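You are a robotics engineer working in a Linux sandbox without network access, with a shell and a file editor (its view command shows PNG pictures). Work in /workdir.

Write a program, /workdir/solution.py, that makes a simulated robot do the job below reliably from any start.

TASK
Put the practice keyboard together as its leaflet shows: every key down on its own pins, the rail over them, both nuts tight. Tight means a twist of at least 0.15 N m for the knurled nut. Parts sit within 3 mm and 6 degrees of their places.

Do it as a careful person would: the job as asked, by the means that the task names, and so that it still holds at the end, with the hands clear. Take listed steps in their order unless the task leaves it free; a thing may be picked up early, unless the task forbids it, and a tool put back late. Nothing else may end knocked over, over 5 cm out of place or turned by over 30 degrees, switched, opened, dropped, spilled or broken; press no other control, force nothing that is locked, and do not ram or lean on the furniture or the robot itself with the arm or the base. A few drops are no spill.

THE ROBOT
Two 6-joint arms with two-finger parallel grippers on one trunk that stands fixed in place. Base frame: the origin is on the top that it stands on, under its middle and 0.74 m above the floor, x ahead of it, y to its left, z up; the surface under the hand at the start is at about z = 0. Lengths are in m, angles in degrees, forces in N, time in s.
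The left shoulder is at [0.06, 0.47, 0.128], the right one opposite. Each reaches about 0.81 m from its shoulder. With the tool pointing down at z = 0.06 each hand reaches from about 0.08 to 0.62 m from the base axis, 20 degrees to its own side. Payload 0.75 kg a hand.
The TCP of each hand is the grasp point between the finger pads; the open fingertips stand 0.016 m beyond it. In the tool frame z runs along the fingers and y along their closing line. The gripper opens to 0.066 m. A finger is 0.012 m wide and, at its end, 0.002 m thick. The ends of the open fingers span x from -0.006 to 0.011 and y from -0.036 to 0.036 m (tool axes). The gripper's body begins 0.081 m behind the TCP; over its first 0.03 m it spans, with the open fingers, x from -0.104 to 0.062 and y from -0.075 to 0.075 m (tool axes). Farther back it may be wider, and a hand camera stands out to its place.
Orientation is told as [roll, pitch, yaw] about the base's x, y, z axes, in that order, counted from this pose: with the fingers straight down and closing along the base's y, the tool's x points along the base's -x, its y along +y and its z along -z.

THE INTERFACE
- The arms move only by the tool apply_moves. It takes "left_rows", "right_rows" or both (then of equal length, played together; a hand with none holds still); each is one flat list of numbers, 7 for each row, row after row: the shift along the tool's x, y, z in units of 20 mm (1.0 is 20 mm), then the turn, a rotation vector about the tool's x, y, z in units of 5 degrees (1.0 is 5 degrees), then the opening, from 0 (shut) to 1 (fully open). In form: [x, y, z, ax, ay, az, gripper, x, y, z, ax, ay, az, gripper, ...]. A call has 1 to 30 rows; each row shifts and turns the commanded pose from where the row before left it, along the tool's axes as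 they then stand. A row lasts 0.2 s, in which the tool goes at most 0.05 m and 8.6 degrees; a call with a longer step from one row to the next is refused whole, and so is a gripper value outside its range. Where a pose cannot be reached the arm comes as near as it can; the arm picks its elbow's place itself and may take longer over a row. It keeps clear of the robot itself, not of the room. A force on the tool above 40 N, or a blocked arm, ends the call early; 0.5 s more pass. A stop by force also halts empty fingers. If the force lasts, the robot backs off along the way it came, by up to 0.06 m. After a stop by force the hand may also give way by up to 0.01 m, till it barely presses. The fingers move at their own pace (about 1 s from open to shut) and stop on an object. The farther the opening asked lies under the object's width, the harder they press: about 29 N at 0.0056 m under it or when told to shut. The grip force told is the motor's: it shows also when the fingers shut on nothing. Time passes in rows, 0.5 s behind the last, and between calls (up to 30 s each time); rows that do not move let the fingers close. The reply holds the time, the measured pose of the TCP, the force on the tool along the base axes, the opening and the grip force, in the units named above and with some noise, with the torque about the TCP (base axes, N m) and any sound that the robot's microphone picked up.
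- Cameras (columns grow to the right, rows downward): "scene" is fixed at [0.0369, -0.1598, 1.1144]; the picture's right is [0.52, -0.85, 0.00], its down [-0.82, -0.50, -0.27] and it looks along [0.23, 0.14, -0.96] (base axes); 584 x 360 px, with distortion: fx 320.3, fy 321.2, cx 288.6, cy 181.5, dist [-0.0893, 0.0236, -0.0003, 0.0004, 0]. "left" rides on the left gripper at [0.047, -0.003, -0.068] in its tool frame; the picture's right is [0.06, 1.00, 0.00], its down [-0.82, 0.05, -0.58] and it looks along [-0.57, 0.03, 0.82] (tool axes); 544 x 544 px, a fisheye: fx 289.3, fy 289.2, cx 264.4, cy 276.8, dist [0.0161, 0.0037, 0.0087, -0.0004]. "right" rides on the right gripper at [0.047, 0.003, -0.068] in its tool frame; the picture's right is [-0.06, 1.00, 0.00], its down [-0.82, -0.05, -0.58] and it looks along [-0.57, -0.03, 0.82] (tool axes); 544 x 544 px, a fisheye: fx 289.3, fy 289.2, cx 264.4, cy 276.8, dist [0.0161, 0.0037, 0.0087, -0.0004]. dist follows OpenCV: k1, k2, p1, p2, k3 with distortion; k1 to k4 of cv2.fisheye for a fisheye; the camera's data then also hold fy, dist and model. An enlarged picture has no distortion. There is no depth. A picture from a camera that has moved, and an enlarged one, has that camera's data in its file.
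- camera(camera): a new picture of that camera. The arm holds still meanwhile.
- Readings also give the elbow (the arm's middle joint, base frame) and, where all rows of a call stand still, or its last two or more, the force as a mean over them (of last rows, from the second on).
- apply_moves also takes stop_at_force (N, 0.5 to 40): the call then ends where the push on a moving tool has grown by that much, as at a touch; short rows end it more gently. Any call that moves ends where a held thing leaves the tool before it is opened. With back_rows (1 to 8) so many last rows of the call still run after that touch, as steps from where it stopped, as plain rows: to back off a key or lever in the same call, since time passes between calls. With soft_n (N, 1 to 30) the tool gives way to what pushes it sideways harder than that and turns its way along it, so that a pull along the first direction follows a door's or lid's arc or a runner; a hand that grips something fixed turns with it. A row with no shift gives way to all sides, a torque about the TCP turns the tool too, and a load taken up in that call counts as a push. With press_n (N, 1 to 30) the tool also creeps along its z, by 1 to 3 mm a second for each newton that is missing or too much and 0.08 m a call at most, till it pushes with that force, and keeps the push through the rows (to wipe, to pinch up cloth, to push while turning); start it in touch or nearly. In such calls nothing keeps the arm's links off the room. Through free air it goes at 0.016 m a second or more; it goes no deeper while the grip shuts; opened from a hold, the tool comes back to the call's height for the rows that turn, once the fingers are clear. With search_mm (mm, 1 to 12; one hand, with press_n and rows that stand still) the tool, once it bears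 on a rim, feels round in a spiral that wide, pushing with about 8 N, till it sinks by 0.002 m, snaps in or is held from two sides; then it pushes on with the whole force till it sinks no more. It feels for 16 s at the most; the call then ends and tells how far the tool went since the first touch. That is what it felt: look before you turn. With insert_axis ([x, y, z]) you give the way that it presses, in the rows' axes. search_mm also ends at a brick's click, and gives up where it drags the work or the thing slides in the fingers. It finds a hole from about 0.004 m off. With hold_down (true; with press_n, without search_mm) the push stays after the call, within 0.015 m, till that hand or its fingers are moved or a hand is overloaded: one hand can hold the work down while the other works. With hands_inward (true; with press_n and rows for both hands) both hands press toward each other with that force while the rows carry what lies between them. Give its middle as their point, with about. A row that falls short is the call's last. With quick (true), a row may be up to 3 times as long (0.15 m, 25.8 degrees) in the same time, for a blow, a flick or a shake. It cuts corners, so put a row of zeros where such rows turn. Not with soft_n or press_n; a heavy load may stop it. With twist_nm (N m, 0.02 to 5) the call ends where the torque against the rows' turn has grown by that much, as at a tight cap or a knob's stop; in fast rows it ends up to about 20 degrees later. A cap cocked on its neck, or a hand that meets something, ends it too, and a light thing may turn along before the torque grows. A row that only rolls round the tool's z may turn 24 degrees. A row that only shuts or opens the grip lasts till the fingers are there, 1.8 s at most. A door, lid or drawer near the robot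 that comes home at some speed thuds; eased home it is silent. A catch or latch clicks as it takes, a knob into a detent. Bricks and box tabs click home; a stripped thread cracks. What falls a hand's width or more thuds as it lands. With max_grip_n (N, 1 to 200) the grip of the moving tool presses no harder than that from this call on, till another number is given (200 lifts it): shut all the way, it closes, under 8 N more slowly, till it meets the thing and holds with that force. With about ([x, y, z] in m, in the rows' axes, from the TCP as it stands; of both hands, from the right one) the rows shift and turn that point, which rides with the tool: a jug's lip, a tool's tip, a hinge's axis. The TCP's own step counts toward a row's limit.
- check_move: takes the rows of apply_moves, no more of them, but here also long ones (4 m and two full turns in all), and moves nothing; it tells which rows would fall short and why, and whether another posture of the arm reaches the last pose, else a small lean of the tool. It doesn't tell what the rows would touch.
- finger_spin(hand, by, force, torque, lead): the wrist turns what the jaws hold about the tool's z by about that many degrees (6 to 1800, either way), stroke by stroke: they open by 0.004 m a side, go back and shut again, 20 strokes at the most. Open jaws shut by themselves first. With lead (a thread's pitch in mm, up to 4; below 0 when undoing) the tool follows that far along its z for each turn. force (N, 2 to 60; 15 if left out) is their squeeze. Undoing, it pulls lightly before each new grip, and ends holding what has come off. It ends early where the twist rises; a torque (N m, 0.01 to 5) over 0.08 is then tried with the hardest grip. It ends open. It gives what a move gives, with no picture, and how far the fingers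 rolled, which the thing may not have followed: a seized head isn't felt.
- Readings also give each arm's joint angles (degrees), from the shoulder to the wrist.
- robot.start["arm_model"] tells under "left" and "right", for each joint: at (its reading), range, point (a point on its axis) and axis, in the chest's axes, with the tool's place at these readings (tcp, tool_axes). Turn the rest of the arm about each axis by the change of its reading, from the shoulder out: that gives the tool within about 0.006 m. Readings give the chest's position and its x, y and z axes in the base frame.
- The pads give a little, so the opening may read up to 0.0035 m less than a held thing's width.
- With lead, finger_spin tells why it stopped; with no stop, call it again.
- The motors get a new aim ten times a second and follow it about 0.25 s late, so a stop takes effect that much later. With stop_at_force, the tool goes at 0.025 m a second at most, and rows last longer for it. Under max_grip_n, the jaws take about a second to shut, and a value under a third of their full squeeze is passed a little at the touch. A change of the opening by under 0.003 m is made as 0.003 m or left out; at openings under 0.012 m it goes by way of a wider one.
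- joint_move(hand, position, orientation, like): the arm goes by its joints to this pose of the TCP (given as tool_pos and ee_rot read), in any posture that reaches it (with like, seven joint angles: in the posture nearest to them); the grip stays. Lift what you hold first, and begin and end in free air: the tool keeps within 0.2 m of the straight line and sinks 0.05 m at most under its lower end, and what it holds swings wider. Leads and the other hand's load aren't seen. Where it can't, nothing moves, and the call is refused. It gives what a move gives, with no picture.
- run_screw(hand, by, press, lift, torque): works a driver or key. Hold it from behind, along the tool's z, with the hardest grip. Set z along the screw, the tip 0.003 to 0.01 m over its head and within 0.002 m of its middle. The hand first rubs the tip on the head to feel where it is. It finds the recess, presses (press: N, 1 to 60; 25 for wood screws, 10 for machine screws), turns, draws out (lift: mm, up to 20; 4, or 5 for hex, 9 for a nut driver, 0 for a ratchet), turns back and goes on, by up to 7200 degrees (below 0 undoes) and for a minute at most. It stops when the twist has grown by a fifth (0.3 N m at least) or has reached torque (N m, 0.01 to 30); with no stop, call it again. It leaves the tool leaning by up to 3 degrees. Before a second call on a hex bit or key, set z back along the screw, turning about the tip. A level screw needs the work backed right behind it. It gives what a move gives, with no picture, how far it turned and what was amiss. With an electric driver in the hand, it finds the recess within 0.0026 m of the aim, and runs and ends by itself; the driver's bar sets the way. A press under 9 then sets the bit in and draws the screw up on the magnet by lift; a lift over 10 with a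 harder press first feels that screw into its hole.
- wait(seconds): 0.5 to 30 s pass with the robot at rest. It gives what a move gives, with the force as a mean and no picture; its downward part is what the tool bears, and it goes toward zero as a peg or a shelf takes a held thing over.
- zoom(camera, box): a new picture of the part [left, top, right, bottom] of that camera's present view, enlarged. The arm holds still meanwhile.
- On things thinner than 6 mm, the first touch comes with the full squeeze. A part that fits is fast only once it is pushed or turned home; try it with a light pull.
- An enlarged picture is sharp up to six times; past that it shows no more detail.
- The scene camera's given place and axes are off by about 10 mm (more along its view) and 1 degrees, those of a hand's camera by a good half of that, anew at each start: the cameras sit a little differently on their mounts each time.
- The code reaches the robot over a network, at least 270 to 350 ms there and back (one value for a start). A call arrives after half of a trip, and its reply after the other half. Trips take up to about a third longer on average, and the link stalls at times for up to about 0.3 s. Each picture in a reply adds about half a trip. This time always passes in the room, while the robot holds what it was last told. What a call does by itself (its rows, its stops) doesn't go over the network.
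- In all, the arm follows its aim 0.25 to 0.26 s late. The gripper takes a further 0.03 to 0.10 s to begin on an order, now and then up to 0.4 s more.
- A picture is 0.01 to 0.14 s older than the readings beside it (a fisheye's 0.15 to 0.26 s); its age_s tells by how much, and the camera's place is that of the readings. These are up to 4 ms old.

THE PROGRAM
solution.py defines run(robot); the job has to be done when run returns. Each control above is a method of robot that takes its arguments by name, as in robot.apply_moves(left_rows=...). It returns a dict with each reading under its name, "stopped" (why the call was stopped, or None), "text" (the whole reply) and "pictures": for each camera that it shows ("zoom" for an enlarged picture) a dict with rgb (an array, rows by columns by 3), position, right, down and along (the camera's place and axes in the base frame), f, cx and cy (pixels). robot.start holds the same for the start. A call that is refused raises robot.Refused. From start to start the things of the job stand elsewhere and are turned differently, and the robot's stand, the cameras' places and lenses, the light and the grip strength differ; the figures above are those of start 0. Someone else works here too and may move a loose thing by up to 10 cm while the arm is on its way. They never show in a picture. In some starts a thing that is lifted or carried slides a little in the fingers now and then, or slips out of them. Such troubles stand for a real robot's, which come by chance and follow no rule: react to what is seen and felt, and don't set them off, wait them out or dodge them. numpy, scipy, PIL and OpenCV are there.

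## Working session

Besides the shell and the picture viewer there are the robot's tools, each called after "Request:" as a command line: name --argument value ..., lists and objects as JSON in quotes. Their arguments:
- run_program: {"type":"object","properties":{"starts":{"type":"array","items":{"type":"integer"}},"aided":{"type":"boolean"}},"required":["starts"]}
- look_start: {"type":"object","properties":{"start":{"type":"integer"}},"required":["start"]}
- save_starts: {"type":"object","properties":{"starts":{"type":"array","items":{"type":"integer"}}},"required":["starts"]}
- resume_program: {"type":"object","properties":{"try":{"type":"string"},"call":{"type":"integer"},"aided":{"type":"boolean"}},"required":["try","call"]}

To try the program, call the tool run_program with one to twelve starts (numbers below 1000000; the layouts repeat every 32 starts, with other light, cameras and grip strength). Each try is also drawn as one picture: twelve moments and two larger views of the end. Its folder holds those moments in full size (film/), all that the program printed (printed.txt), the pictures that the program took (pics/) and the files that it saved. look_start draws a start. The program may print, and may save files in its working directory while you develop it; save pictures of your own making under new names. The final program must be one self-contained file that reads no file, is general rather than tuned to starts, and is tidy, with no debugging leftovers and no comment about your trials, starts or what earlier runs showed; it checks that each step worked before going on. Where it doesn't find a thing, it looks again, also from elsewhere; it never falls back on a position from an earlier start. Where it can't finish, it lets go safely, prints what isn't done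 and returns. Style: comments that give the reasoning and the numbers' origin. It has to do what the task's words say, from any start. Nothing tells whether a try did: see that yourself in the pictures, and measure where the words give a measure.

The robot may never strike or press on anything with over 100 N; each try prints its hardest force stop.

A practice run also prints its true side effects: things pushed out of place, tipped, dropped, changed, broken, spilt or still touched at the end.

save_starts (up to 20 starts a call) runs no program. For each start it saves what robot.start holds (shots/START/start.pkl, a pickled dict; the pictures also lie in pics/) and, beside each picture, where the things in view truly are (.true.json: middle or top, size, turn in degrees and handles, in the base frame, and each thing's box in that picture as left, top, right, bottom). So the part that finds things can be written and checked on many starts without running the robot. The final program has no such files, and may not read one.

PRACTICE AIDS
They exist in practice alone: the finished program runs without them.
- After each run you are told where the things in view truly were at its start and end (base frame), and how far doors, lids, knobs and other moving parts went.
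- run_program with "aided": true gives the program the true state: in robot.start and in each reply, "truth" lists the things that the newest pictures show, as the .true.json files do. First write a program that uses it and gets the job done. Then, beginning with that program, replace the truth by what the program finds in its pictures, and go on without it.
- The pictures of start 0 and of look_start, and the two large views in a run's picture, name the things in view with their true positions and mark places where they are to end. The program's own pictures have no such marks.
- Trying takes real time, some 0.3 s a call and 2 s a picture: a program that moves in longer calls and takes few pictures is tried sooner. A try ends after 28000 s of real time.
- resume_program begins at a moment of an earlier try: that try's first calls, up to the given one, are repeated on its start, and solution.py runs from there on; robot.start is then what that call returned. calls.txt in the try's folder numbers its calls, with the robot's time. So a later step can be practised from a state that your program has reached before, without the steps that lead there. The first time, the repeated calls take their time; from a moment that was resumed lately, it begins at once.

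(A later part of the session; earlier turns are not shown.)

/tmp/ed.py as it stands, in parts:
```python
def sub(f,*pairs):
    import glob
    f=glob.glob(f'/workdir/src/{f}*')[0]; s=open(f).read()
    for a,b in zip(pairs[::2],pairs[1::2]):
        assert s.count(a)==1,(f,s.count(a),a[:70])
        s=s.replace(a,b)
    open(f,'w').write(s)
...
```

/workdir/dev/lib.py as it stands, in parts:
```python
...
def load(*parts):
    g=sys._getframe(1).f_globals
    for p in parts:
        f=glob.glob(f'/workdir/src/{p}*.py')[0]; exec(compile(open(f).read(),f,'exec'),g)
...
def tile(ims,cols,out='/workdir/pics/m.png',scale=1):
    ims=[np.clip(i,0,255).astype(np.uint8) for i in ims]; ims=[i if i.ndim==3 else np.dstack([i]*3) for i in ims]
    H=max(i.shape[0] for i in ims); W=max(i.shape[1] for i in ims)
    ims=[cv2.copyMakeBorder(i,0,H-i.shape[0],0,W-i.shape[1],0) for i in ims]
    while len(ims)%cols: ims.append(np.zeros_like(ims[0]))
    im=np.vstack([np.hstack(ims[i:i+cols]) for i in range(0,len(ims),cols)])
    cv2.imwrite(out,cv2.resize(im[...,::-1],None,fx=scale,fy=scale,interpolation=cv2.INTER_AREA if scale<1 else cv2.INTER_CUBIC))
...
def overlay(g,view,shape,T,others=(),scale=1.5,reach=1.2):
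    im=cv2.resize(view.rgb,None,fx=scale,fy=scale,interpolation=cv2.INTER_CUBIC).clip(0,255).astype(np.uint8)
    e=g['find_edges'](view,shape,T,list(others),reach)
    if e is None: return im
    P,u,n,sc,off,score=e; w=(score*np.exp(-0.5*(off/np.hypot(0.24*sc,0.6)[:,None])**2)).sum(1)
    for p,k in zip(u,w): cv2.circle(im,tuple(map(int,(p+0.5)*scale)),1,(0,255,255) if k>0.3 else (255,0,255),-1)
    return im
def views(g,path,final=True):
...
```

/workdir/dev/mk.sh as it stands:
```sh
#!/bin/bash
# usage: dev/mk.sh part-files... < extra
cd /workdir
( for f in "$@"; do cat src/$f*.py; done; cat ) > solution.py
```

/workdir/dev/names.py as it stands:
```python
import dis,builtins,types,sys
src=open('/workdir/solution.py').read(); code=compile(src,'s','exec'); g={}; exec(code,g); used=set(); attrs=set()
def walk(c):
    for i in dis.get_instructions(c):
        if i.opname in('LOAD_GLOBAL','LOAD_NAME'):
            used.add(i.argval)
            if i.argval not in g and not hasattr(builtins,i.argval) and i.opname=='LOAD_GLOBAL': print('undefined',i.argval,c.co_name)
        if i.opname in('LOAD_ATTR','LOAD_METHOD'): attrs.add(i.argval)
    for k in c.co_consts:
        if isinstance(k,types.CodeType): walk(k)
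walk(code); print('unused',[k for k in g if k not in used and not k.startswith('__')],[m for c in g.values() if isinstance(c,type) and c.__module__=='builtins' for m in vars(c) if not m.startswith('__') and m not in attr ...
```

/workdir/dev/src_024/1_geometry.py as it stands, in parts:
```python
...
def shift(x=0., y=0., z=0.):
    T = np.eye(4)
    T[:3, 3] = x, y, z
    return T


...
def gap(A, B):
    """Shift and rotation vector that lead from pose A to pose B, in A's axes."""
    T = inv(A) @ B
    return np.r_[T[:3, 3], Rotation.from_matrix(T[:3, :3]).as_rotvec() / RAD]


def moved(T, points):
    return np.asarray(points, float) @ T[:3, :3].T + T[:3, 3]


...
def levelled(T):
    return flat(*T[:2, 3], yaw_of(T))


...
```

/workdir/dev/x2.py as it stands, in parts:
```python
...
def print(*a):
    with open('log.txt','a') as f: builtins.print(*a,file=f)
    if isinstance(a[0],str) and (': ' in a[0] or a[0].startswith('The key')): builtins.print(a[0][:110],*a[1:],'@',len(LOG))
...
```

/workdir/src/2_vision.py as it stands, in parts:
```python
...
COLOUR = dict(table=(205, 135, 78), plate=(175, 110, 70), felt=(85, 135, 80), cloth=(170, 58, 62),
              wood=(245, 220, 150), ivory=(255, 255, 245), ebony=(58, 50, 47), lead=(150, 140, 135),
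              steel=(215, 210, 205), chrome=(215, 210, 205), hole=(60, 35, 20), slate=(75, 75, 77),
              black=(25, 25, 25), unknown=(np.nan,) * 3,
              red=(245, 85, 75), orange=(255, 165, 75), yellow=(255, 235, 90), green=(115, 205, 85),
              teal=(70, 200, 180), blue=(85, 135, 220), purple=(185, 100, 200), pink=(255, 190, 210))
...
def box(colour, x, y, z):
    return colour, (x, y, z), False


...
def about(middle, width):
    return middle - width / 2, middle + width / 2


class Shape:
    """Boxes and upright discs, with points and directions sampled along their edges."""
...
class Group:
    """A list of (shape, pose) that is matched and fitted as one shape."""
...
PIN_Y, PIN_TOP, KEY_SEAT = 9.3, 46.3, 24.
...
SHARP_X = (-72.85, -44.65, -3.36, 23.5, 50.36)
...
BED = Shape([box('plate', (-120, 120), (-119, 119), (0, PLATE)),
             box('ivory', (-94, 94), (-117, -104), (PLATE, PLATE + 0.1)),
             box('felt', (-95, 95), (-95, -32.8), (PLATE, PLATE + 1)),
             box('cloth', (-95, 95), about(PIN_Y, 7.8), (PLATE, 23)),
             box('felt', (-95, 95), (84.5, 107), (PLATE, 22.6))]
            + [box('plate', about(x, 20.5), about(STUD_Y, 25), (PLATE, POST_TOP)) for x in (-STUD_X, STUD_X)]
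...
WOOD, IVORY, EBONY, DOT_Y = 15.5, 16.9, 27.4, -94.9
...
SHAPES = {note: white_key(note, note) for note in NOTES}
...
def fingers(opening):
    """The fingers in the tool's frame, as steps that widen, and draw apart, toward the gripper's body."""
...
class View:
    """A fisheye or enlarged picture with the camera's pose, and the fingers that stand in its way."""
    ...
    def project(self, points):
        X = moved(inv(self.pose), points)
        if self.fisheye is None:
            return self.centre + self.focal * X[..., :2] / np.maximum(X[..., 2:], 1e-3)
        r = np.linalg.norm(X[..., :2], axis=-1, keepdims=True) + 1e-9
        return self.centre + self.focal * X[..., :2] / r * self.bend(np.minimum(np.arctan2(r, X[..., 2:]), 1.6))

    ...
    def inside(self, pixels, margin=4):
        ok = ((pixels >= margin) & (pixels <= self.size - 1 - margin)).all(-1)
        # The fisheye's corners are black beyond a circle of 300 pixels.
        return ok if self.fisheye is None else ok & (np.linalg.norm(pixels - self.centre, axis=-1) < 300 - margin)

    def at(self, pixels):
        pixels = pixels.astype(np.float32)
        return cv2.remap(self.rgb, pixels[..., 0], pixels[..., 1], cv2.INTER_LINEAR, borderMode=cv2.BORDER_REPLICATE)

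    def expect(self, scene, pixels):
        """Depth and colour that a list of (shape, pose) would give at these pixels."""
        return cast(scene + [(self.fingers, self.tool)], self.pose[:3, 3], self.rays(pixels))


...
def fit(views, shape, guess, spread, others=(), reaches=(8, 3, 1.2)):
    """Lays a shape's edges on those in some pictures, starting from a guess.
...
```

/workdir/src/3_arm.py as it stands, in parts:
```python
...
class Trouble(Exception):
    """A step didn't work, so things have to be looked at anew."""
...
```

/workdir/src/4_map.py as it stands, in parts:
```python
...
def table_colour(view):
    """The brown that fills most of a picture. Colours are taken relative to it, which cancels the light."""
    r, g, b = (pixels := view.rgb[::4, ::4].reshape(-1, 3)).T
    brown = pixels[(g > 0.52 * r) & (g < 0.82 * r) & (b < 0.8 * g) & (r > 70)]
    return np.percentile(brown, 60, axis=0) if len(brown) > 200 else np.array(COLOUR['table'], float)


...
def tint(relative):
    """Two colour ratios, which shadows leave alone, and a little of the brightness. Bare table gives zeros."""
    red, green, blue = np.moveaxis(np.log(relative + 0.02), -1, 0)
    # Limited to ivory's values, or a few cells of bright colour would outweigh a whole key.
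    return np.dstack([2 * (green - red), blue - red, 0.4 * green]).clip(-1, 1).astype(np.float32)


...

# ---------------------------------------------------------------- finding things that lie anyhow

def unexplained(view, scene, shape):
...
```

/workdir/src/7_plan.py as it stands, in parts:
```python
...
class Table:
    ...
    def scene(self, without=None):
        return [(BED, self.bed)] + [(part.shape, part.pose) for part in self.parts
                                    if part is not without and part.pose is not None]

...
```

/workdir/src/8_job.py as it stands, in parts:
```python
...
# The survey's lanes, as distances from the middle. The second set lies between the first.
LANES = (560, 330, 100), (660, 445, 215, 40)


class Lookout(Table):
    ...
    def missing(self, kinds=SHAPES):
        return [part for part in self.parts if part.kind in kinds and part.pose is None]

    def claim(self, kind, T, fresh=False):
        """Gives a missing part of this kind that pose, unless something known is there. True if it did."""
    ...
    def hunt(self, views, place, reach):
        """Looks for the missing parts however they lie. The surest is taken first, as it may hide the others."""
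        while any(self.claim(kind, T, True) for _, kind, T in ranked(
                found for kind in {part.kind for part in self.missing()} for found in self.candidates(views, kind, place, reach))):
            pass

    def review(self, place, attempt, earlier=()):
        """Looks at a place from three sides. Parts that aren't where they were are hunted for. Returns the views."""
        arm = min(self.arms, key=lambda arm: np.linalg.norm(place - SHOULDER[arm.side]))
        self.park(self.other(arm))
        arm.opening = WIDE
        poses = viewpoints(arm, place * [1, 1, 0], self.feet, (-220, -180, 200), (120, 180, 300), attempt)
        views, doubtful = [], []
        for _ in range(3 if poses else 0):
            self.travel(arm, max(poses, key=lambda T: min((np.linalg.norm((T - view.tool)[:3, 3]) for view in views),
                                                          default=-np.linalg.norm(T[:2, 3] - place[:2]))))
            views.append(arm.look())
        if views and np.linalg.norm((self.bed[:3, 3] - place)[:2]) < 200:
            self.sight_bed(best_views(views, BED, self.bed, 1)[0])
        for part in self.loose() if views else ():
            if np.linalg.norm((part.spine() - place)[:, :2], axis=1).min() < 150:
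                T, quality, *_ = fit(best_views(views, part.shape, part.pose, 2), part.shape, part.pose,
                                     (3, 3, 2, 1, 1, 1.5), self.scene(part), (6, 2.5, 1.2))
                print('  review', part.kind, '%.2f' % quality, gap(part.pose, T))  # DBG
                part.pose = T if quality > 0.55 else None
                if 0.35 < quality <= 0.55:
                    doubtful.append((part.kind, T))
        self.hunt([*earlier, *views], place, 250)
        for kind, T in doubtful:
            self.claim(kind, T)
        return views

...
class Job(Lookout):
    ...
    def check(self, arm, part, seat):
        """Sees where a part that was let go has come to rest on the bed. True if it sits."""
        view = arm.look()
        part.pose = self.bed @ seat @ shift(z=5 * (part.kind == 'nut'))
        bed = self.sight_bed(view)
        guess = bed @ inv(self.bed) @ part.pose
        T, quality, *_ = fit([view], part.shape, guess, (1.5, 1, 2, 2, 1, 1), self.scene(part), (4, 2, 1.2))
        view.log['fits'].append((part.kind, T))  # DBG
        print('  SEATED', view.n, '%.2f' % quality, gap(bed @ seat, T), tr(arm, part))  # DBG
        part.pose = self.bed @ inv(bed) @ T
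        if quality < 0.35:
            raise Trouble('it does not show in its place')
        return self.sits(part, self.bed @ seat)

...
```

```bash
cd /workdir; cat dev/n7.py; cat dev/lib.py; cat dev/show.py; cat dev/ed.py; ls dev; ls runs | wc -l; df -h /workdir | tail -1
```

```text
# re-run the check fits offline with the new model
import sys; sys.path.insert(0,'dev')
from lib import *
import re
load(1,2,3,4,5,6,7)
np.set_printoptions(precision=2,suppress=True,linewidth=200)
D={}
for run in ['023_start107','024_start139','024_start158','024_start144','023_start103','024_start130']:
    A,V=views(globals(),'runs/'+run,final=False); S=pickle.load(open('runs/'+run+'/states.pkl','rb'))
    for n,rest in re.findall(r'  SEATED (\d+) (.*)',open('runs/'+run+'/log.txt').read()):
        v=V[int(n)]; F=dict(v.log['fits']); B=F.pop('bed'); (k,T),=F.items(); st=[s for s in S if s['n']<=v.n][-1]
        seated=[(SHAPES[a],c) for a,b,c in st['parts'] if c is not None]
        if k=='nut': continue
        seats={'sharp':[shift(x,PIN_Y,KEY_SEAT) for x in SHARP_X],'rail':[flat(0,STUD_Y,y,POST_TOP) for y in(90,-90)]}.get(k) or [shift(PIN_X[k],PIN_Y,KEY_SEAT)]
        seat=min(seats,key=lambda s:np.linalg.norm(gap(B@s,T))); B=levelled(B)
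        B,qb,*_=fit([v],Group([(BED,np.eye(4))]+seated),B,(2.5,2.5,1.5,.3,.3,.6),[(SHAPES[k],B@seat)],(4,2,1.2))
        T,q,*_=fit([v],SHAPES[k],B@seat,(1.5,1,2,2,1,1),[(BED,B)]+[(s,B@U) for s,U in seated],(4,2,1.2))
        D.setdefault(k,[]).append([qb,q,*gap(B@seat,T),*gap(levelled(B),B)[2:4]])
        if q<0.45 or abs(gap(B@seat,T)[2:4]).max()>1.6: print(run,n,k,np.array(D[k][-1]),rest[-35:])
    del V
for k,v in D.items(): print('%-7s'%k,len(v),np.median(v,0),np.std(v,0)[2:6])
import glob,pickle,numpy as np,cv2,sys,json,time
def load(*parts):
    g=sys._getframe(1).f_globals
    for p in parts:
        f=glob.glob(f'/workdir/src/{p}*.py')[0]; exec(compile(open(f).read(),f,'exec'),g)
np.set_printoptions(precision=2,suppress=True,linewidth=200)
def tile(ims,cols,out='/workdir/pics/m.png',scale=1):
    ims=[np.clip(i,0,255).astype(np.uint8) for i in ims]; ims=[i if i.ndim==3 else np.dstack([i]*3) for i in ims]
    H=max(i.shape[0] for i in ims); W=max(i.shape[1] for i in ims)
    ims=[cv2.copyMakeBorder(i,0,H-i.shape[0],0,W-i.shape[1],0) for i in ims]
    while len(ims)%cols: ims.append(np.zeros_like(ims[0]))
    im=np.vstack([np.hstack(ims[i:i+cols]) for i in range(0,len(ims),cols)])
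    cv2.imwrite(out,cv2.resize(im[...,::-1],None,fx=scale,fy=scale,interpolation=cv2.INTER_AREA if scale<1 else cv2.INTER_CUBIC))
class Fake:
    def __init__(s,n): s.start=pickle.load(open(f'/workdir/shots/{n%32}/start.pkl','rb'))
def overlay(g,view,shape,T,others=(),scale=1.5,reach=1.2):
    im=cv2.resize(view.rgb,None,fx=scale,fy=scale,interpolation=cv2.INTER_CUBIC).clip(0,255).astype(np.uint8)
    e=g['find_edges'](view,shape,T,list(others),reach)
    if e is None: return im
    P,u,n,sc,off,score=e; w=(score*np.exp(-0.5*(off/np.hypot(0.24*sc,0.6)[:,None])**2)).sum(1)
    for p,k in zip(u,w): cv2.circle(im,tuple(map(int,(p+0.5)*scale)),1,(0,255,255) if k>0.3 else (255,0,255),-1)
    return im
def views(g,path,final=True):
    st=int(path.split('start')[1].split('/')[0]); log=sum((pickle.load(open(f,'rb')) for f in sorted(glob.glob(path+'/log*.pkl'))),[]); out=[]
    A={s:g['Arm'](Fake(st),s) for s in ('left','right')}
    log=[l for l in log if 'pic' in l]
    files=[f for f in sorted(glob.glob(path+'/pics/*.png'),key=lambda f:int(f.split('/')[-1].split('_')[0])) if '/000_' not in f and 'scene' not in f]
    for l,f in zip(log,files):
        if 'rgb' not in l['pic']: l['pic']['rgb']=cv2.imread(f)[...,::-1]
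    for l in log:
        if 'rgb' not in l['pic']: l['pic']['rgb']=cv2.imdecode(l['jpg'],1)[...,::-1]
    for s,a in A.items():
        L=[l for l in log if l['side']==s]
        if L: a.errors=L[-1]['errors']
    for l in log:
        a=A[l['side']]; e=a.errors if final else l['errors']
        a.width=l['width']; v=g['View'](l['pic'],a,l['q']); v.pose,v.tool=a.true_camera(l['q'],e),a.true_tool(l['q'],e); v.tag=l['tag']; v.n=len(out); v.log=l; out.append(v)
    return A,out
def refine(g,make,p0,step,cases,spread=(2,3,3,2,1,1),rounds=3):
    """joint fit of shape parameters and poses; cases = [[view,T,others]]"""
    p=np.array(p0,float); fit,fe,moved,nudge=g['fit'],g['find_edges'],g['moved'],g['nudge']
    for r in range(rounds):
        sh=make(p); Hs=np.diag(1/np.square(np.array(step,float)*6)); b=np.zeros(len(p)); Q=[]
        alt=[make(p+d) for d in np.eye(len(p))*1e-3]
        for c in cases:
            v,T,oth=c; T,q,_=fit(v,sh,T,spread,oth,(3,1.5,1.2)); c[1]=T; Q.append(q)
            e=fe(v,sh,T,oth,2.5 if r==0 else 1.5)
            if e is None: continue
            P,u,n,sc,off,score=e
            idx=[np.flatnonzero((sh.points==x).all(1))[0] for x in P]
            ac=lambda U,X:((v.project(moved(U,X))-u)*n).sum(1)
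            J=np.stack([ac(T@nudge(d),P)/0.02 for d in 0.02*np.eye(6)],1)
            K=np.stack([ac(T,a.points[idx])/1e-3 if len(a.points)==len(sh.points) else 0*sc for a in alt],1)
            sg=np.hypot((1.5 if r==0 else 0.7 if r<rounds-1 else 0.4)*sc,0.6); vote=score*np.exp(-0.5*(off/sg[:,None])**2); f=vote.sum(1); w=f/(f+.15)/np.hypot(0.25*sc,0.6)**2/6; m=(vote*off).sum(1)/(f+1e-9)
            A=J.T@(J*w[:,None])+np.diag(1/np.square(np.array(spread,float))); B=J.T@(K*w[:,None])
            Hs+=K.T@(K*w[:,None])-B.T@np.linalg.solve(A,B); b+=K.T@(w*m)-B.T@np.linalg.solve(A,J.T@(w*m))
        p+=np.linalg.solve(Hs,b); print('q %.2f'%np.mean(Q),p)
    print('sd',np.sqrt(np.diag(np.linalg.inv(Hs)))); return p
def true_pose(g,k):
    n=k['name'].split()[0]; c=np.array(k['centre'])*1000; T=g['flat'](c[0],c[1],k['yaw'])
    if n in g['NOTES']: return n,T@g['shift'](g['PIN_X'][n]-g['HEAD_X'][n],6)
    if n=='sharp': return n,T@g['shift'](0,-20)
    if n=='knurled': return 'nut',T
    if 'bed' in k['name']: return 'bed',T
    if 'rail' in k['name']: return 'rail',T@g['turn']('z',90)
    return None,T
def drops(g):
    """(run, first view, state before the review) for every recovery that was logged with states"""
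    out=[]
    for r in sorted(glob.glob('/workdir/runs/02[1-9]_start*')+glob.glob('/workdir/runs/0[3-9]*_start*')):
        try: S=pickle.load(open(r+'/states.pkl','rb'))
        except Exception: continue
        out+=[(r,s) for s in S]
    return out
import sys; sys.path.insert(0,'dev')
from lib import *
load(1,2,3,4,5,6,7)
run=glob.glob(f'runs/{sys.argv[1]}')[0]; cols=int(sys.argv[2]); sc=float(sys.argv[3])
A,V=views(globals(),run,final=False); ims=[]
for n in map(int,sys.argv[4:]):
    v=V[n]; im=cv2.resize(v.rgb,None,fx=sc,fy=sc,interpolation=cv2.INTER_CUBIC).clip(0,255).astype(np.uint8)
    F=[(BED if k=='bed' else SHAPES[k],T) for k,T in v.log['fits']]
    for i,(sh,T) in enumerate(F):
        e=find_edges(v,sh,T,[f for f in F if f[0] is not sh],1.2)
        if e is None: continue
        P,u,nn,s,off,score=e; w=(score*np.exp(-0.5*(off/np.hypot(0.24*s,0.6)[:,None])**2)).sum(1)
        for p,k in zip(u,w): cv2.circle(im,tuple(map(int,(p+0.5)*sc)),1,(0,255,255) if k>0.3 else (255,0,255),-1)
    cv2.putText(im,f'{n} {v.tag} {v.arm.side}',(3,16),0,0.6,(255,255,0),2); ims.append(im)
tile(ims,cols)
def sub(f,*pairs):
    import glob
    f=glob.glob(f'/workdir/src/{f}*')[0]; s=open(f).read()
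    for a,b in zip(pairs[::2],pairs[1::2]):
        assert s.count(a)==1,(f,s.count(a),a[:70])
        s=s.replace(a,b)
    open(f,'w').write(s)
def cut(f,a,b,new):
    import glob
    f=glob.glob(f'/workdir/src/{f}*')[0]; s=open(f).read()
    assert s.count(a)==1,(f,s.count(a),a[:70]); i=s.index(a); j=s.index(b,i+1) if b else len(s)
    open(f,'w').write(s[:i]+new+s[j:])
4_map_old.py
a1.py
ba0.pkl
ba0.py
ba1.py
ba2.pkl
ba2.py
ba3.pkl
ba3.py
ba4.py
ba5.py
base0.py
c1.py
c2.py
c3.py
c4.py
cal0.pkl
d1.py
d2.py
d3.py
d4.py
d5.py
d6.py
d7.py
d8.py
d9.py
ed.py
feet.pkl
geo.py
h0.py
h1.py
h2.py
h3.py
h4.py
hunt.py
k1.py
lay.py
lg.py
lib.py
m1.py
m2.py
mk.sh
mkset.py
mock.py
n1.py
n2.py
n3.py
n4.py
n5.py
n6.py
n7.py
names.py
p1.py
q1.py
q2.py
r99.py
resume.py
s1.py
s2.py
s3.py
s4.py
s5.py
s6.py
set
show.py
src_019
src_023
src_024
src_before_job
t1.py
t2.py
t3.py
t4.py
tile.py
v1.py
v2.py
x1.py
x2.py
x3.py
x4.py
x5.py
xr.py
117
/dev/vda        252G  4.4G   77G   6% /
```

```bash
cd /workdir; cat > dev/n8.py <<'E'
# sharp check variants
import sys; sys.path.insert(0,'dev')
from lib import *
import re
load(1,2,3,4,5,6,7)
D={}; cases=[]
for run in ['023_start107','024_start139','024_start158','024_start144','023_start103','024_start130']:
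    A,V=views(globals(),'runs/'+run,final=False); S=pickle.load(open('runs/'+run+'/states.pkl','rb'))
    for n,rest in re.findall(r'  SEATED (\d+) (.*)',open('runs/'+run+'/log.txt').read()):
        v=V[int(n)]; F=dict(v.log['fits']); B=F.pop('bed'); (k,T),=F.items(); st=[s for s in S if s['n']<=v.n][-1]
        if k!='sharp': continue
        seated=[(a,c) for a,b,c in st['parts'] if c is not None]
        seat=min([shift(x,PIN_Y,KEY_SEAT) for x in SHARP_X],key=lambda s:np.linalg.norm(gap(B@s,T)))
        cases.append((run,int(n),rest[-35:],dict(rgb=v.rgb.astype(np.uint8),focal=v.focal,centre=v.centre,fisheye=v.fisheye,pose=v.pose,tool=v.tool,size=v.size,width=v.log['width']),levelled(B),seat,seated))
    del V
pickle.dump(cases,open('dev/sharps.pkl','wb')); print(len(cases))
E
OMP_NUM_THREADS=1 python3 dev/n8.py
cat > dev/n9.py <<'E'
import sys; sys.path.insert(0,'dev')
from lib import *
load(1,2,3,4,5,6,7)
cases=pickle.load(open('dev/sharps.pkl','rb'))
def mk(d):
    v=View.__new__(View); v.__dict__.update(d); v.rgb=d['rgb'].astype(np.float32); v.fingers=fingers(d['width']); return v
R={}
for run,n,rest,d,B,seat,seated in cases:
    v=mk(d); seated=[(SHAPES[a],c) for a,c in seated]; k='sharp'
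    B,qb,*_=fit([v],Group([(BED,np.eye(4))]+seated),B,(2.5,2.5,1.5,.3,.3,.6),[(SHAPES[k],B@seat)],(4,2,1.2))
    for name,extra in dict(none=[],slot=[Shape([box('hole',about(0,16),(-63,99),(0,WOOD-1))])],slot2=[Shape([box('ebony',about(0,16),(-63,-8.3),(0,IVORY-.3)),box('hole',about(0,16),(-8,99),(0,WOOD-.3))])]).items():
      for sp in ((1.5,1,2,2,1,1),(1,1,1.5,1,0.5,0.7)):
        T,q,*_=fit([v],SHAPES[k],B@seat,sp,[(BED,B)]+[(s,B@U) for s,U in seated]+[(e,B@seat) for e in extra],(4,2,1.2))
        R.setdefault((name,sp),[]).append([q,*gap(B@seat,T)])
for k,v in R.items():
    v=np.array(v); print(k,'min q %.2f'%v[:,0].min(),np.median(v,0),v.std(0),abs(v).max(0))
E
OMP_NUM_THREADS=1 python3 dev/n9.py
```

```text
24
('none', (1.5, 1, 2, 2, 1, 1)) min q 0.35 [ 0.59 -0.28 -0.19  0.62 -0.35 -0.03  0.13] [0.12 0.6  0.49 0.86 0.29 0.69 0.45] [0.85 1.53 1.3  3.13 1.01 1.39 0.97]
('none', (1, 1, 1.5, 1, 0.5, 0.7)) min q 0.34 [ 0.58 -0.28 -0.12  0.46 -0.21 -0.01  0.12] [0.12 0.73 0.45 0.6  0.2  0.28 0.47] [0.83 1.65 0.93 1.55 0.58 0.59 1.09]
('slot', (1.5, 1, 2, 2, 1, 1)) min q 0.29 [ 0.64 -0.42  0.07  0.39 -0.16 -0.39 -0.39] [0.14 0.38 0.33 0.63 0.35 0.42 0.6 ] [0.87 1.01 0.58 1.8  0.99 1.03 1.4 ]
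('slot', (1, 1, 1.5, 1, 0.5, 0.7)) min q 0.27 [ 0.66 -0.42  0.08 -0.03 -0.05 -0.15 -0.26] [0.14 0.42 0.32 0.49 0.21 0.16 0.47] [0.87 1.15 0.75 0.98 0.39 0.42 1.12]
('slot2', (1.5, 1, 2, 2, 1, 1)) min q 0.33 [ 0.76 -0.31  0.01  0.12 -0.03 -0.06 -0.09] [0.17 0.54 0.3  0.47 0.26 0.19 0.47] [0.89 1.93 0.76 1.28 0.98 0.86 0.9 ]
('slot2', (1, 1, 1.5, 1, 0.5, 0.7)) min q 0.06 [ 0.74 -0.31  0.03  0.01 -0.05 -0.03 -0.03] [0.2  0.53 0.28 0.31 0.14 0.08 0.4 ] [0.9  2.03 0.73 0.76 0.27 0.36 0.84]
```

```bash
cd /workdir; cat > dev/n9.py <<'E'
import sys; sys.path.insert(0,'dev')
from lib import *
load(1,2,3,4,5,6,7)
cases=pickle.load(open('dev/sharps.pkl','rb'))
def mk(d):
    v=View.__new__(View); v.__dict__.update(d); v.rgb=d['rgb'].astype(np.float32); v.fingers=fingers(d['width']); return v
R={}; ims=[]
SLOT=Shape([box('ebony',about(0,16),(-63,-8.3),(0,IVORY-.3)),box('hole',about(0,16),(-8,99),(0,WOOD-.3))])
for run,n,rest,d,B,seat,seated in cases:
    v=mk(d); seated=[(SHAPES[a],c) for a,c in seated]; k='sharp'
    G=Group([(BED,np.eye(4))]+seated)
    B,qb,*_=fit([v],G,B,(2.5,2.5,1.5,.3,.3,.6),[(SHAPES[k],B@seat)],(4,2,1.2))
    oth=[(BED,B)]+[(s,B@U) for s,U in seated]+[(SLOT,B@seat)]
    T,q,_,c=fit([v],SHAPES[k],B@seat,(1.5,1,2,2,1,1),oth,(4,2,1.2))
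    print(run,n,seat[0,3],'%.2f %.2f'%(qb,q),c,gap(B@seat,T),rest)
    if q<0.6:
        im=overlay(globals(),v,SHAPES[k],T,oth,2); u=(v.project(moved(T,[0,0,15]))*2).astype(int)
        ims.append(im[:800,max(0,u[0]-200):u[0]+200])
tile(ims[:5],5)
E
OMP_NUM_THREADS=1 python3 dev/n9.py
```

```text
023_start107 111 -72.85 0.65 0.86 93 [ 0.2  -0.15 -0.4  -0.07  0.04 -0.47] ] ([0.229, -0.201, 0.038], 0, -3.0)
023_start107 118 -44.65 0.56 0.84 92 [ 0.21 -0.14 -0.44  0.04 -0.08 -0.19] ] ([0.257, -0.203, 0.038], 0, -3.0)
023_start107 125 -3.36 0.59 0.46 89 [-0.43 -0.06  0.64  0.98 -0.12  0.12] ] ([0.298, -0.205, 0.038], 0, -3.0)
023_start107 132 23.5 0.59 0.41 17 [ 0.78  0.03  0.17  0.1   0.07 -0.7 ] ] ([0.326, -0.206, 0.038], 0, -3.0)
023_start107 133 23.5 0.62 0.80 87 [ 0.43  0.76 -0.05 -0.33  0.   -0.83] ] ([0.326, -0.206, 0.038], 0, -4.0)
023_start107 144 50.36 0.58 0.70 88 [ 0.43 -0.47  0.36  0.22 -0.03 -0.4 ] ] ([0.353, -0.207, 0.038], 0, -3.0)
024_start139 106 -72.85 0.65 0.88 64 [-0.04 -0.11 -0.4   0.14 -0.04 -0.5 ] 7] ([0.23, -0.202, 0.038], 0, -3.0)
024_start139 113 -44.65 0.63 0.79 86 [ 0.02  0.09 -0.38  0.18 -0.03 -0.3 ] ] ([0.258, -0.203, 0.038], 0, -3.0)
024_start139 120 -3.36 0.60 0.86 111 [-0.26 -0.   -0.08  0.27 -0.08 -0.4 ] ] ([0.299, -0.205, 0.038], 0, -3.0)
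024_start139 127 23.5 0.66 0.61 113 [ 0.14  0.45  0.64 -0.03 -0.11  0.15] ] ([0.326, -0.205, 0.038], 0, -3.0)
024_start139 138 50.36 0.57 0.33 115 [-0.33 -0.07  0.73  0.1  -0.06 -0.07] ] ([0.352, -0.206, 0.038], 0, -3.0)
024_start158 102 -72.85 0.69 0.84 86 [-0.91  0.08  0.07 -0.21 -0.2   0.76] ] ([0.363, -0.15, 0.038], 0, -89.0)
024_start158 111 -44.65 0.63 0.35 101 [-0.39  0.08 -0.75 -0.29 -0.08  0.31]  ([0.364, -0.179, 0.038], 0, -89.0)
024_start158 118 -3.36 0.70 0.85 84 [-0.75 -0.11  0.23 -0.09 -0.26  0.54] ] ([0.364, -0.22, 0.038], 0, -89.0)
024_start158 125 23.5 0.58 0.68 81 [-0.66 -0.    0.13 -0.12 -0.13 -0.19]  ([0.365, -0.247, 0.038], 0, -90.0)
024_start158 136 50.36 0.65 0.76 97 [-0.83 -0.17  0.14 -0.19 -0.44  0.82]  ([0.365, -0.273, 0.038], 0, -88.0)
024_start144 102 -72.85 0.64 0.89 102 [-0.35  0.03  0.15  0.12  0.    0.4 ] ] ([0.395, -0.15, 0.038], 0, -89.0)
024_start144 109 -44.65 0.62 0.69 97 [-0.37  0.24  0.12  0.25 -0.06  0.41]  ([0.396, -0.178, 0.038], 0, -89.0)
024_start144 116 -3.36 0.64 0.70 99 [-1.93 -0.67 -0.2  -0.01 -0.86 -0.11]  ([0.394, -0.218, 0.038], 0, -88.0)
024_start144 123 23.5 0.57 0.75 121 [-0.77  0.21  1.28 -0.04 -0.04 -0.9 ]  ([0.397, -0.246, 0.038], 0, -90.0)
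024_start144 134 50.36 0.56 0.84 88 [-0.23  0.42  0.51 -0.19 -0.07  0.51]  ([0.397, -0.273, 0.038], 0, -89.0)
023_start103 123 -72.85 0.67 0.71 103 [-0.52  0.37  0.68 -0.21 -0.03 -0.07] 6] ([0.253, -0.076, 0.038], 0, 1.0)
023_start103 130 -44.65 0.66 0.89 89 [-0.28  0.5  -0.13 -0.23 -0.01  0.16] 3] ([0.281, -0.077, 0.038], 0, 1.0)
023_start103 137 -3.36 0.67 0.60 82 [-0.27 -0.09 -0.53 -0.11 -0.03 -0.46] 7] ([0.323, -0.077, 0.038], 0, 0.0)
```

View /workdir/pics/m.png

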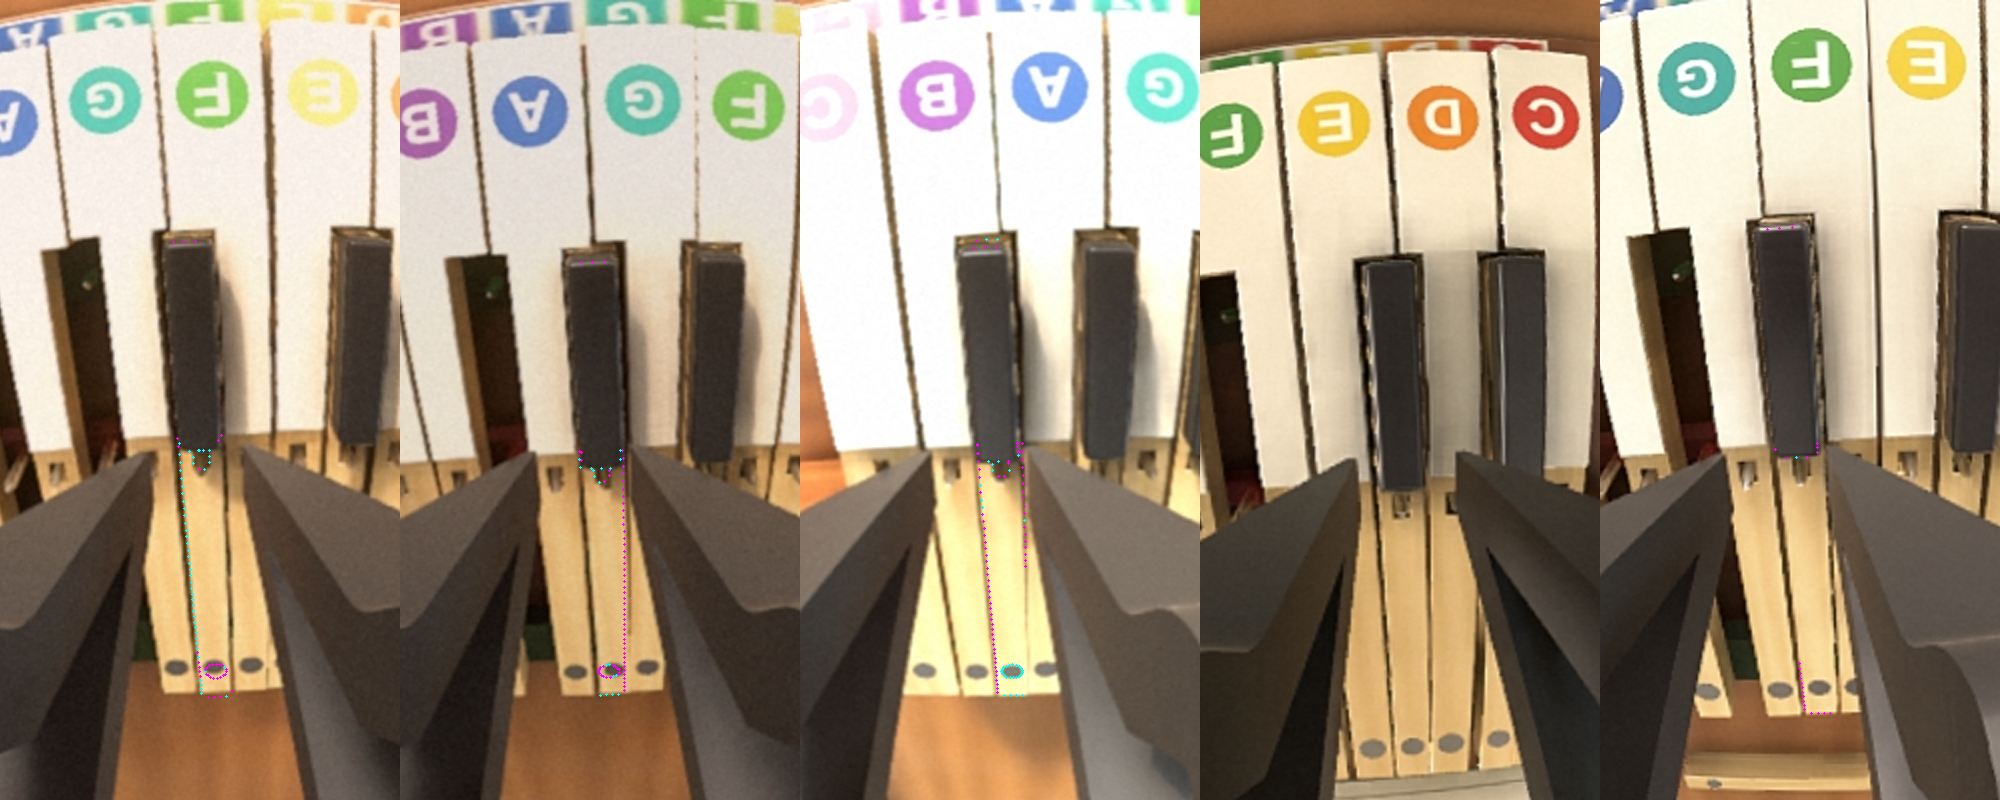

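```bash
cd /workdir; cat > dev/n9.py <<'E'
import sys; sys.path.insert(0,'dev')
from lib import *
load(1,2,3,4,5,6,7)
def likeness(views, shape, T, scene, lim=0.35):
    points, alike = moved(T, [(0, y, WOOD) for y in np.linspace(*shape.bounds[:, 1], 30)]), []
    for view in views:
        pixels = view.project(points)
        (depth, colour), (behind, _) = view.expect([(shape, T)], pixels), view.expect(scene, pixels)
        misfit = tint(view.at(pixels[None]) / table_colour(view)) - tint(colour[None] / COLOUR['table'])
        alike += list(np.linalg.norm(misfit[0], axis=1)[view.inside(pixels) & (depth < behind)] < lim)
    return np.mean(alike) if len(alike) > 10 else 0
R={}
for run in ['023_start107','024_start139','024_start158','024_start144','023_start103','024_start130']:
    A,V=views(globals(),'runs/'+run,final=False); S=pickle.load(open('runs/'+run+'/states.pkl','rb'))
    import re
    for n,rest in re.findall(r'  SEATED (\d+) (.*)',open('runs/'+run+'/log.txt').read()):
        v=V[int(n)]; F=dict(v.log['fits']); B=F.pop('bed'); (k,T),=F.items(); st=[s for s in S if s['n']<=v.n][-1]
        if k!='sharp': continue
        seated=[(SHAPES[a],B@c) for a,b,c in st['parts'] if c is not None]+[(BED,B)]
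        i=np.argmin([np.linalg.norm(gap(B@shift(x,PIN_Y,KEY_SEAT),T)) for x in SHARP_X]); seat=B@shift(SHARP_X[i],PIN_Y,KEY_SEAT)
        print(run,n,i,[round(likeness([v],SHAPES[k],seat,seated,l),2) for l in (.25,.35,.5)],[[round(likeness([v],SHAPES[k],B@shift(x,PIN_Y,KEY_SEAT),seated+[(SHAPES[k],seat)],l),2) for l in (.25,.35,.5)] for x in SHARP_X[i+1:i+3]])
    del V
E
OMP_NUM_THREADS=1 python3 dev/n9.py | sed 's/np.float64//g'
```

```text
023_start107 111 0 [(0.9), (0.97), (0.97)] [[(0.0), (0.0), (0.13)], [(0.0), (0.0), (0.0)]]
023_start107 118 1 [(0.86), (0.93), (0.93)] [[(0.0), (0.0), (0.07)], [(0.0), (0.0), (0.0)]]
023_start107 125 2 [(0.77), (0.87), (0.93)] [[(0.0), (0.0), (0.0)], [(0.0), (0.0), (0.0)]]
023_start107 132 3 [(0.66), (0.86), (0.9)] [[(0.0), (0.0), (0.0)]]
023_start107 133 3 [(0.76), (0.86), (0.9)] [[(0.0), (0.0), (0.0)]]
023_start107 144 4 [(0.33), (0.8), (0.9)] []
024_start139 106 0 [(0.83), (0.93), (0.93)] [[(0.0), (0.0), (0.1)], [(0.0), (0.0), (0.07)]]
024_start139 113 1 [(0.86), (0.93), (0.93)] [[(0.0), (0.0), (0.07)], [(0.0), (0.0), (0.0)]]
024_start139 120 2 [(0.87), (0.93), (0.93)] [[(0.0), (0.06), (0.06)], [(0.0), (0.0), (0.07)]]
024_start139 127 3 [(0.9), (0.9), (0.93)] [[(0.0), (0.0), (0.1)]]
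024_start139 138 4 [(0.9), (0.93), (0.93)] []
024_start158 102 0 [(0.33), (0.63), (0.9)] [[(0.0), (0.0), (0.0)], [(0.0), (0.0), (0.0)]]
024_start158 111 1 [(0.37), (0.67), (0.93)] [[(0.0), (0.0), (0.0)], [(0.0), (0.0), (0.0)]]
024_start158 118 2 [(0.4), (0.77), (0.9)] [[(0.0), (0.0), (0.0)], [(0.0), (0.0), (0.0)]]
024_start158 125 3 [(0.33), (0.33), (0.9)] [[(0.0), (0.0), (0.08)]]
024_start158 136 4 [(0.3), (0.33), (0.53)] []
024_start144 102 0 [(0.38), (0.86), (0.9)] [[(0.0), (0.0), (0.0)], [(0.0), (0.0), (0.0)]]
024_start144 109 1 [(0.38), (0.79), (0.9)] [[(0.0), (0.0), (0.0)], [(0.0), (0.0), (0.0)]]
024_start144 116 2 [(0.33), (0.43), (0.9)] [[(0.0), (0.0), (0.07)], [(0.0), (0.08), (0.23)]]
024_start144 123 3 [(0.33), (0.87), (0.93)] [[(0.0), (0.0), (0.23)]]
024_start144 134 4 [(0.33), (0.37), (0.9)] []
023_start103 123 0 [(0.83), (0.9), (0.9)] [[(0.0), (0.0), (0.0)], [(0.0), (0.0), (0.0)]]
023_start103 130 1 [(0.9), (0.9), (0.93)] [[(0.0), (0.0), (0.0)], [(0.0), (0.0), (0.0)]]
023_start103 137 2 [(0.8), (0.9), (0.93)] [[(0.0), (0.0), (0.0)], [(0.0), (0.0), (0.0)]]
```

```bash
cd /workdir; python3 - <<'E'
import sys; sys.path.insert(0,'dev')
from ed import *
sub(4,'''# ---------------------------------------------------------------- finding things that lie anyhow
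''','''def slot_filled(views, T):
    """Between its neighbours a sharp has few clear edges. It is there if its tail is as pale as theirs."""
    points, shares = moved(T, [[(x, y, WOOD) for y in range(10, 75, 4)] for x in (-13, 0, 13)]), []
    for view in views:
        pixels = view.project(points)
        shows = (view.inside(pixels) & np.isinf(view.expect([], pixels.reshape(-1, 2))[0]).reshape(3, -1))
        left, tail, right = view.at(pixels).sum(2) * shows
        if (shows := shows[1] & (shows[0] | shows[2])).sum() > 4:
            shares.append(np.median(tail[shows] / np.maximum(left, right)[shows]))
    print('  slot', np.array(shares))  # DBG
    return min(shares, default=0) > 0.75


# ---------------------------------------------------------------- finding things that lie anyhow
''')
E
cat > dev/n9.py <<'E'
import sys; sys.path.insert(0,'dev')
from lib import *
load(1,2,3,4,5,6,7)
cases=pickle.load(open('dev/sharps.pkl','rb'))
def mk(d):
    v=View.__new__(View); v.__dict__.update(d); v.rgb=d['rgb'].astype(np.float32); v.fingers=fingers(d['width']); return v
for run,n,rest,d,B,seat,seated in cases:
    v=mk(d); i=SHARP_X.index(seat[0,3])
    for x in SHARP_X[i:i+2]: slot_filled([v],B@shift(x,PIN_Y,KEY_SEAT))
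    print('|')
E
OMP_NUM_THREADS=1 python3 dev/n9.py | tr -d '\n' | sed 's/slot//g'
```

```text
   [1.01]   []|   [1.03]   []|   [1.]   []|   [1.02]   [0.18]|   [1.01]   [0.12]|   [1.03]|   [1.]   []|   [1.03]   []|   [1.]   []|   [1.]   []|   [1.]|   [1.01]   []|   [0.98]   []|   [1.03]   []|   [1.01]   []|   [0.98]|   [1.02]   []|   [1.04]   []|   [1.01]   []|   [1.]   []|   [1.01]|   [0.95]   []|   [1.04]   []|   [1.05]   [0.14]|
```

```bash
cd /workdir; python3 - <<'E'
import sys; sys.path.insert(0,'dev')
from ed import *
sub(8,'''        self.hunt([*earlier, *views], place, 250)
''','''        for seat in (self.bed @ shift(x, PIN_Y, KEY_SEAT) for x in SHARP_X):
            if self.missing(['sharp']) and all(part.seat is not None for part in self.parts[:8]) and slot_filled(views, seat):
                T, quality, *_ = fit(views, SHAPES['sharp'], seat, SEATED, self.scene(), (4, 2, 1.2))
                print('  in slot', '%.2f' % quality, gap(seat, T))  # DBG
                if quality > 0.25:
                    self.claim('sharp', T)
        self.hunt([*earlier, *views], place, 250)
''','''guess, (1.5, 1, 2, 2, 1, 1), self.scene(part), (4, 2, 1.2))''','''guess, SEATED, self.scene(part), (4, 2, 1.2))''',
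'''        if quality < 0.35:
            raise Trouble('it does not show in its place')''','''        if not (slot_filled([view], T) if part.kind == 'sharp' else quality > 0.35):
            raise Trouble('it does not show in its place')''',
'''LANES = (560, 330, 100), (660, 445, 215, 40)
''','''LANES = (560, 330, 100), (660, 445, 215, 40)
SEATED = 1.5, 1, 1.8, 1.5, 0.7, 1       # for fit: how far a part that was put on the bed may be from its seat
''')
E
cat dev/x2.py | dev/mk.sh 1 2 3 4 5 6 7 8; python3 dev/names.py; sed -n 1,200p dev/mock.py | head -120; (OMP_NUM_THREADS=1 timeout 550 python3 dev/mock.py 3 | tail -5); tail -30 /tmp/mock3/log.txt
```

```text
unused [] []
# kinematic stand-in for the robot, only to catch code errors: python3 dev/mock.py LAYOUT [carry:roll ...] [from=N]
import sys,os; sys.path.insert(0,'/workdir/dev')
from lib import *
from lay import layout
exec(compile(open('/workdir/solution.py').read(),'solution.py','exec'))
N=int(sys.argv[1]); DROP=dict(tuple(map(int,a.split(':'))) for a in sys.argv[2:] if ':' in a); FROM=max([int(a[5:]) for a in sys.argv if a.startswith('from=')]+[0])
os.makedirs(f'/tmp/mock{N}',exist_ok=True); os.chdir(f'/tmp/mock{N}'); open('log.txt','w')
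class Mock:
    class Refused(Exception): pass
    def __init__(s):
        s.start=Fake(N).start; s.t=0; s.T={}; s.w={}; s.held={}; s.carries=0; s.turned={}; s.cache={}
        for side in SIGN:
            a=Arm(s,side); s.T[side]=forward(side,a.q); s.w[side]=66; s.cache[side]=a.picture_shift
        import lib
        L=[list(lib.true_pose(globals(),k)) for k in layout(N)]; s.things=[l for l in L if l[0]]
        s.bed=[T for k,T in s.things if k=='bed'][0]
        if sum(k=='nut' for k,_ in s.things)<2: s.things.append(['nut',flat(560,-450,0)])
        for kind,seats in STEPS[:FROM]:
            th=[t for t in s.things if t[0]==kind and t[1][2,3]<5][0]; th[1]=s.bed@seats[0]
        s.card=(Shape([box('ivory',(0,400),(-210,210),(0,0.5))],step=500),flat(max(515,s.bed[0,3]+170),s.bed[1,3],0))
    def reply(s,stop=None,tq=None):
        r=dict(t=round(s.t,1),stopped=stop,text='')
        for side in SIGN:
            T=s.T[side]; r[side+'_tool_pos']=list(T[:3,3]/1000); r[side+'_ee_rot']=list(Rotation.from_matrix((T@turn('y',180))[:3,:3]).as_euler('xyz',degrees=True))
            r[side+'_opening']=s.w[side]/1000; r[side+'_force']=[0,0,0]; r[side+'_ft_torque']=[0,0,tq or 0]; r[side+'_joint angles']=[0]*7
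        return r
    def joint_move(s,hand,position,orientation,like): return s.reply()
    def on_stud(s,th): return th[0]=='nut' and min(np.hypot(*(moved(s.bed,[x,STUD_Y,0])-th[1][:3,3])[:2]) for x in (-108,108))<4 and th[1][2,3]<67.5
    def apply_moves(s,twist_nm=None,**kw):
        (key,rows),=kw.items(); side=key[:-5]; rows=np.reshape(rows,(-1,7)); assert len(rows)<=30; s.t+=0.9; tq=0
        for r in rows:
            assert np.linalg.norm(r[:3])<=2.5 and (np.linalg.norm(r[3:6])*5<=8.6 or abs(r[:5]).max()<1e-6 and abs(r[5])*5<=24) and 0<=r[6]<=1,r
            s.t+=0.2; s.T[side]=T=s.T[side]@nudge(np.r_[r[:3]*20,r[3:6]*5]); want=66*r[6]
            if side in s.held and want>s.w[side]:
                th,_=s.held.pop(side)
                if not any(h[0] is th for h in s.held.values()): s.land(th)
            if side in s.held:
                th,rel=s.held[side]
                if s.on_stud(th):
                    s.turned[id(th)]=s.turned.get(id(th),0)+r[5]*5
                    if s.turned[id(th)]>2160:
                        tq=0.33
                        if twist_nm: return s.reply('twist',tq)
                else: th[1]=T@rel
                if s.carries in DROP and T[2,3]>110:
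                    roll=DROP.pop(s.carries); sh=SHAPES[th[0]]; s.held.pop(side); s.w[side]=0; rng=np.random.default_rng(0)
                    for i in range(2000):
                        U=flat(*th[1][:2,3]+rng.normal(0,10+i/10,2),yaw_of(th[1])+rng.normal(0,20))@sh.lie(roll)
                        if min((BED if k=='bed' else SHAPES[k]).distance(moved(inv(V)@U,sh.points[::5])).min() for k,V in s.things if V is not th[1])>10: break
                    th[1]=U; return s.reply('the held thing left the tool')
            elif want<1:
                s.w[side]=0
                for th in s.things:
                    if th[0]!='bed':
                        line=moved(inv(th[1])@T,[(0,y,12) for y in np.arange(-20,20,0.2)]); inside=SHAPES[th[0]].distance(line)==0
                        if inside.any(): s.w[side]=min(inside.sum()*0.2-0.8,23.5); s.held[side]=th,inv(T)@th[1]; s.carries+=1
            else: s.w[side]=want
        return s.reply(None,tq)
    def land(s,th):
        for kind,seats in STEPS:
            for seat in seats:
                if kind==th[0] and abs(gap(s.bed@seat,th[1])[[0,1,5]]).max()<3 and th[1][2,3]>15: th[1]=s.bed@seat@shift(z=5*(kind=='nut')); return
        p=Part(th[0]); p.pose=th[1]; th[1]=p.at_rest()
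    def camera(s,camera):
        s.t+=1; C=s.T[camera]@MOUNT[camera]; p=dict(s.start['pictures'][camera]); p.update(position=list((C[:3,3]+s.cache[camera])/1000),right=C[:3,0],down=C[:3,1],along=C[:3,2])
        a=Arm(s,camera); a.width=s.w[camera]; v=a.view(p); px=np.stack(np.meshgrid(np.arange(544.),np.arange(544.)),-1).reshape(-1,2)
        c=v.expect([(BED if k=='bed' else SHAPES[k],T) for k,T in s.things]+[s.card,(TABLE,np.eye(4))],px)[1]
        p['rgb']=cv2.GaussianBlur(np.nan_to_num(c,nan=50).reshape(544,544,3).clip(0,255),(0,0),0.7).astype(np.uint8); return dict(pictures={camera:p})
m=Mock()
if FROM:
    def prepare(self):
        self.bed=m.bed; self.feet=np.array([(m.card[1][0,3],y) for y in np.arange(-210,210,6)+m.bed[1,3]])
        for k,T in m.things:
            if k!='bed': [p for p in self.parts if p.kind==k and p.pose is None][0].pose=T
    Job.prepare=prepare
run(m); builtins.print('t',m.t)
The keyboard is together and both nuts are tight. @ 176
cpu 333
t 1328.0000000001057
  off [ 1.9   0.81  4.71  0.03 -2.39 45.06] [0, 0, 0] 
  bed 167 ['0.98'] [-0.09 -0.11  0.   -0.04 -0.01  0.07]
  SEATED 167 0.98 [ 1.38  0.65  5.29  0.47 -0.2  -0.07] 
tighten right 46 -1.0 t 1167.1
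  bed 168 ['0.90'] [-0.05  0.07  0.13 -0.02  0.07 -0.02]
   grip 23.5 [ 0.05  0.12 -0.  ] 
   stroke 1199.8 q6 157 None [0, 0, 0] [ 0.1  -0.09  6.  ] 
  bed 169 ['0.85'] [ 0.07 -0.01  0.08 -0.03  0.02  0.02]
   grip 23.5 [ 0.06  0.06 -0.  ] 
   stroke 1218.3 q6 157 None [0, 0, 0] [ 0.08 -0.02  6.  ] 
  bed 170 ['0.85'] [-0.   -0.    0.07 -0.03  0.02  0.  ]
   grip 23.5 [ 0.06  0.06 -0.  ] 
   stroke 1236.8 q6 157 None [0, 0, 0] [ 0.08 -0.02  6.  ] 
  bed 171 ['0.85'] [ 0.    0.    0.08 -0.03  0.02  0.  ]
   grip 23.5 [ 0.06  0.06 -0.  ] 
   stroke 1255.3 q6 157 None [0, 0, 0] [ 0.08 -0.02  6.  ] 
  bed 172 ['0.85'] [ 0.    0.    0.07 -0.03  0.02 -0.  ]
   grip 23.5 [ 0.06  0.06 -0.  ] 
   stroke 1273.8 q6 157 None [0, 0, 0] [ 0.08 -0.02  6.  ] 
  bed 173 ['0.85'] [-0.   -0.    0.07 -0.03  0.02  0.  ]
   grip 23.5 [ 0.06  0.06 -0.  ] 
    TEXT  [ -0.   0.  -0.  -0.   0. -42.]
   stroke 1291.1 q6 115 twist [0, 0, 0.33] [ 0.08 -0.02  6.  ] 
  bed 174 ['0.90'] [-0.06  0.01  0.13 -0.03  0.07 -0.02]
   grip 23.5 [0.05 0.12 0.  ] 
   twist [0.   0.33 0.33 0.33 0.33 0.33 0.33 0.33 0.33 0.33 0.33 0.33 0.33]
   stroke 1315.4 q6 -134 None [0, 0, 0.33] [ 0.1  -0.09  6.  ] 
  bed 175 ['0.84'] [-0.32 -0.07  0.04 -0.08  0.19 -0.07]
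  SEATED 175 0.93 [ 1.43  0.62  5.33 -0.13 -0.14  0.08] 
The keyboard is together and both nuts are tight.
```

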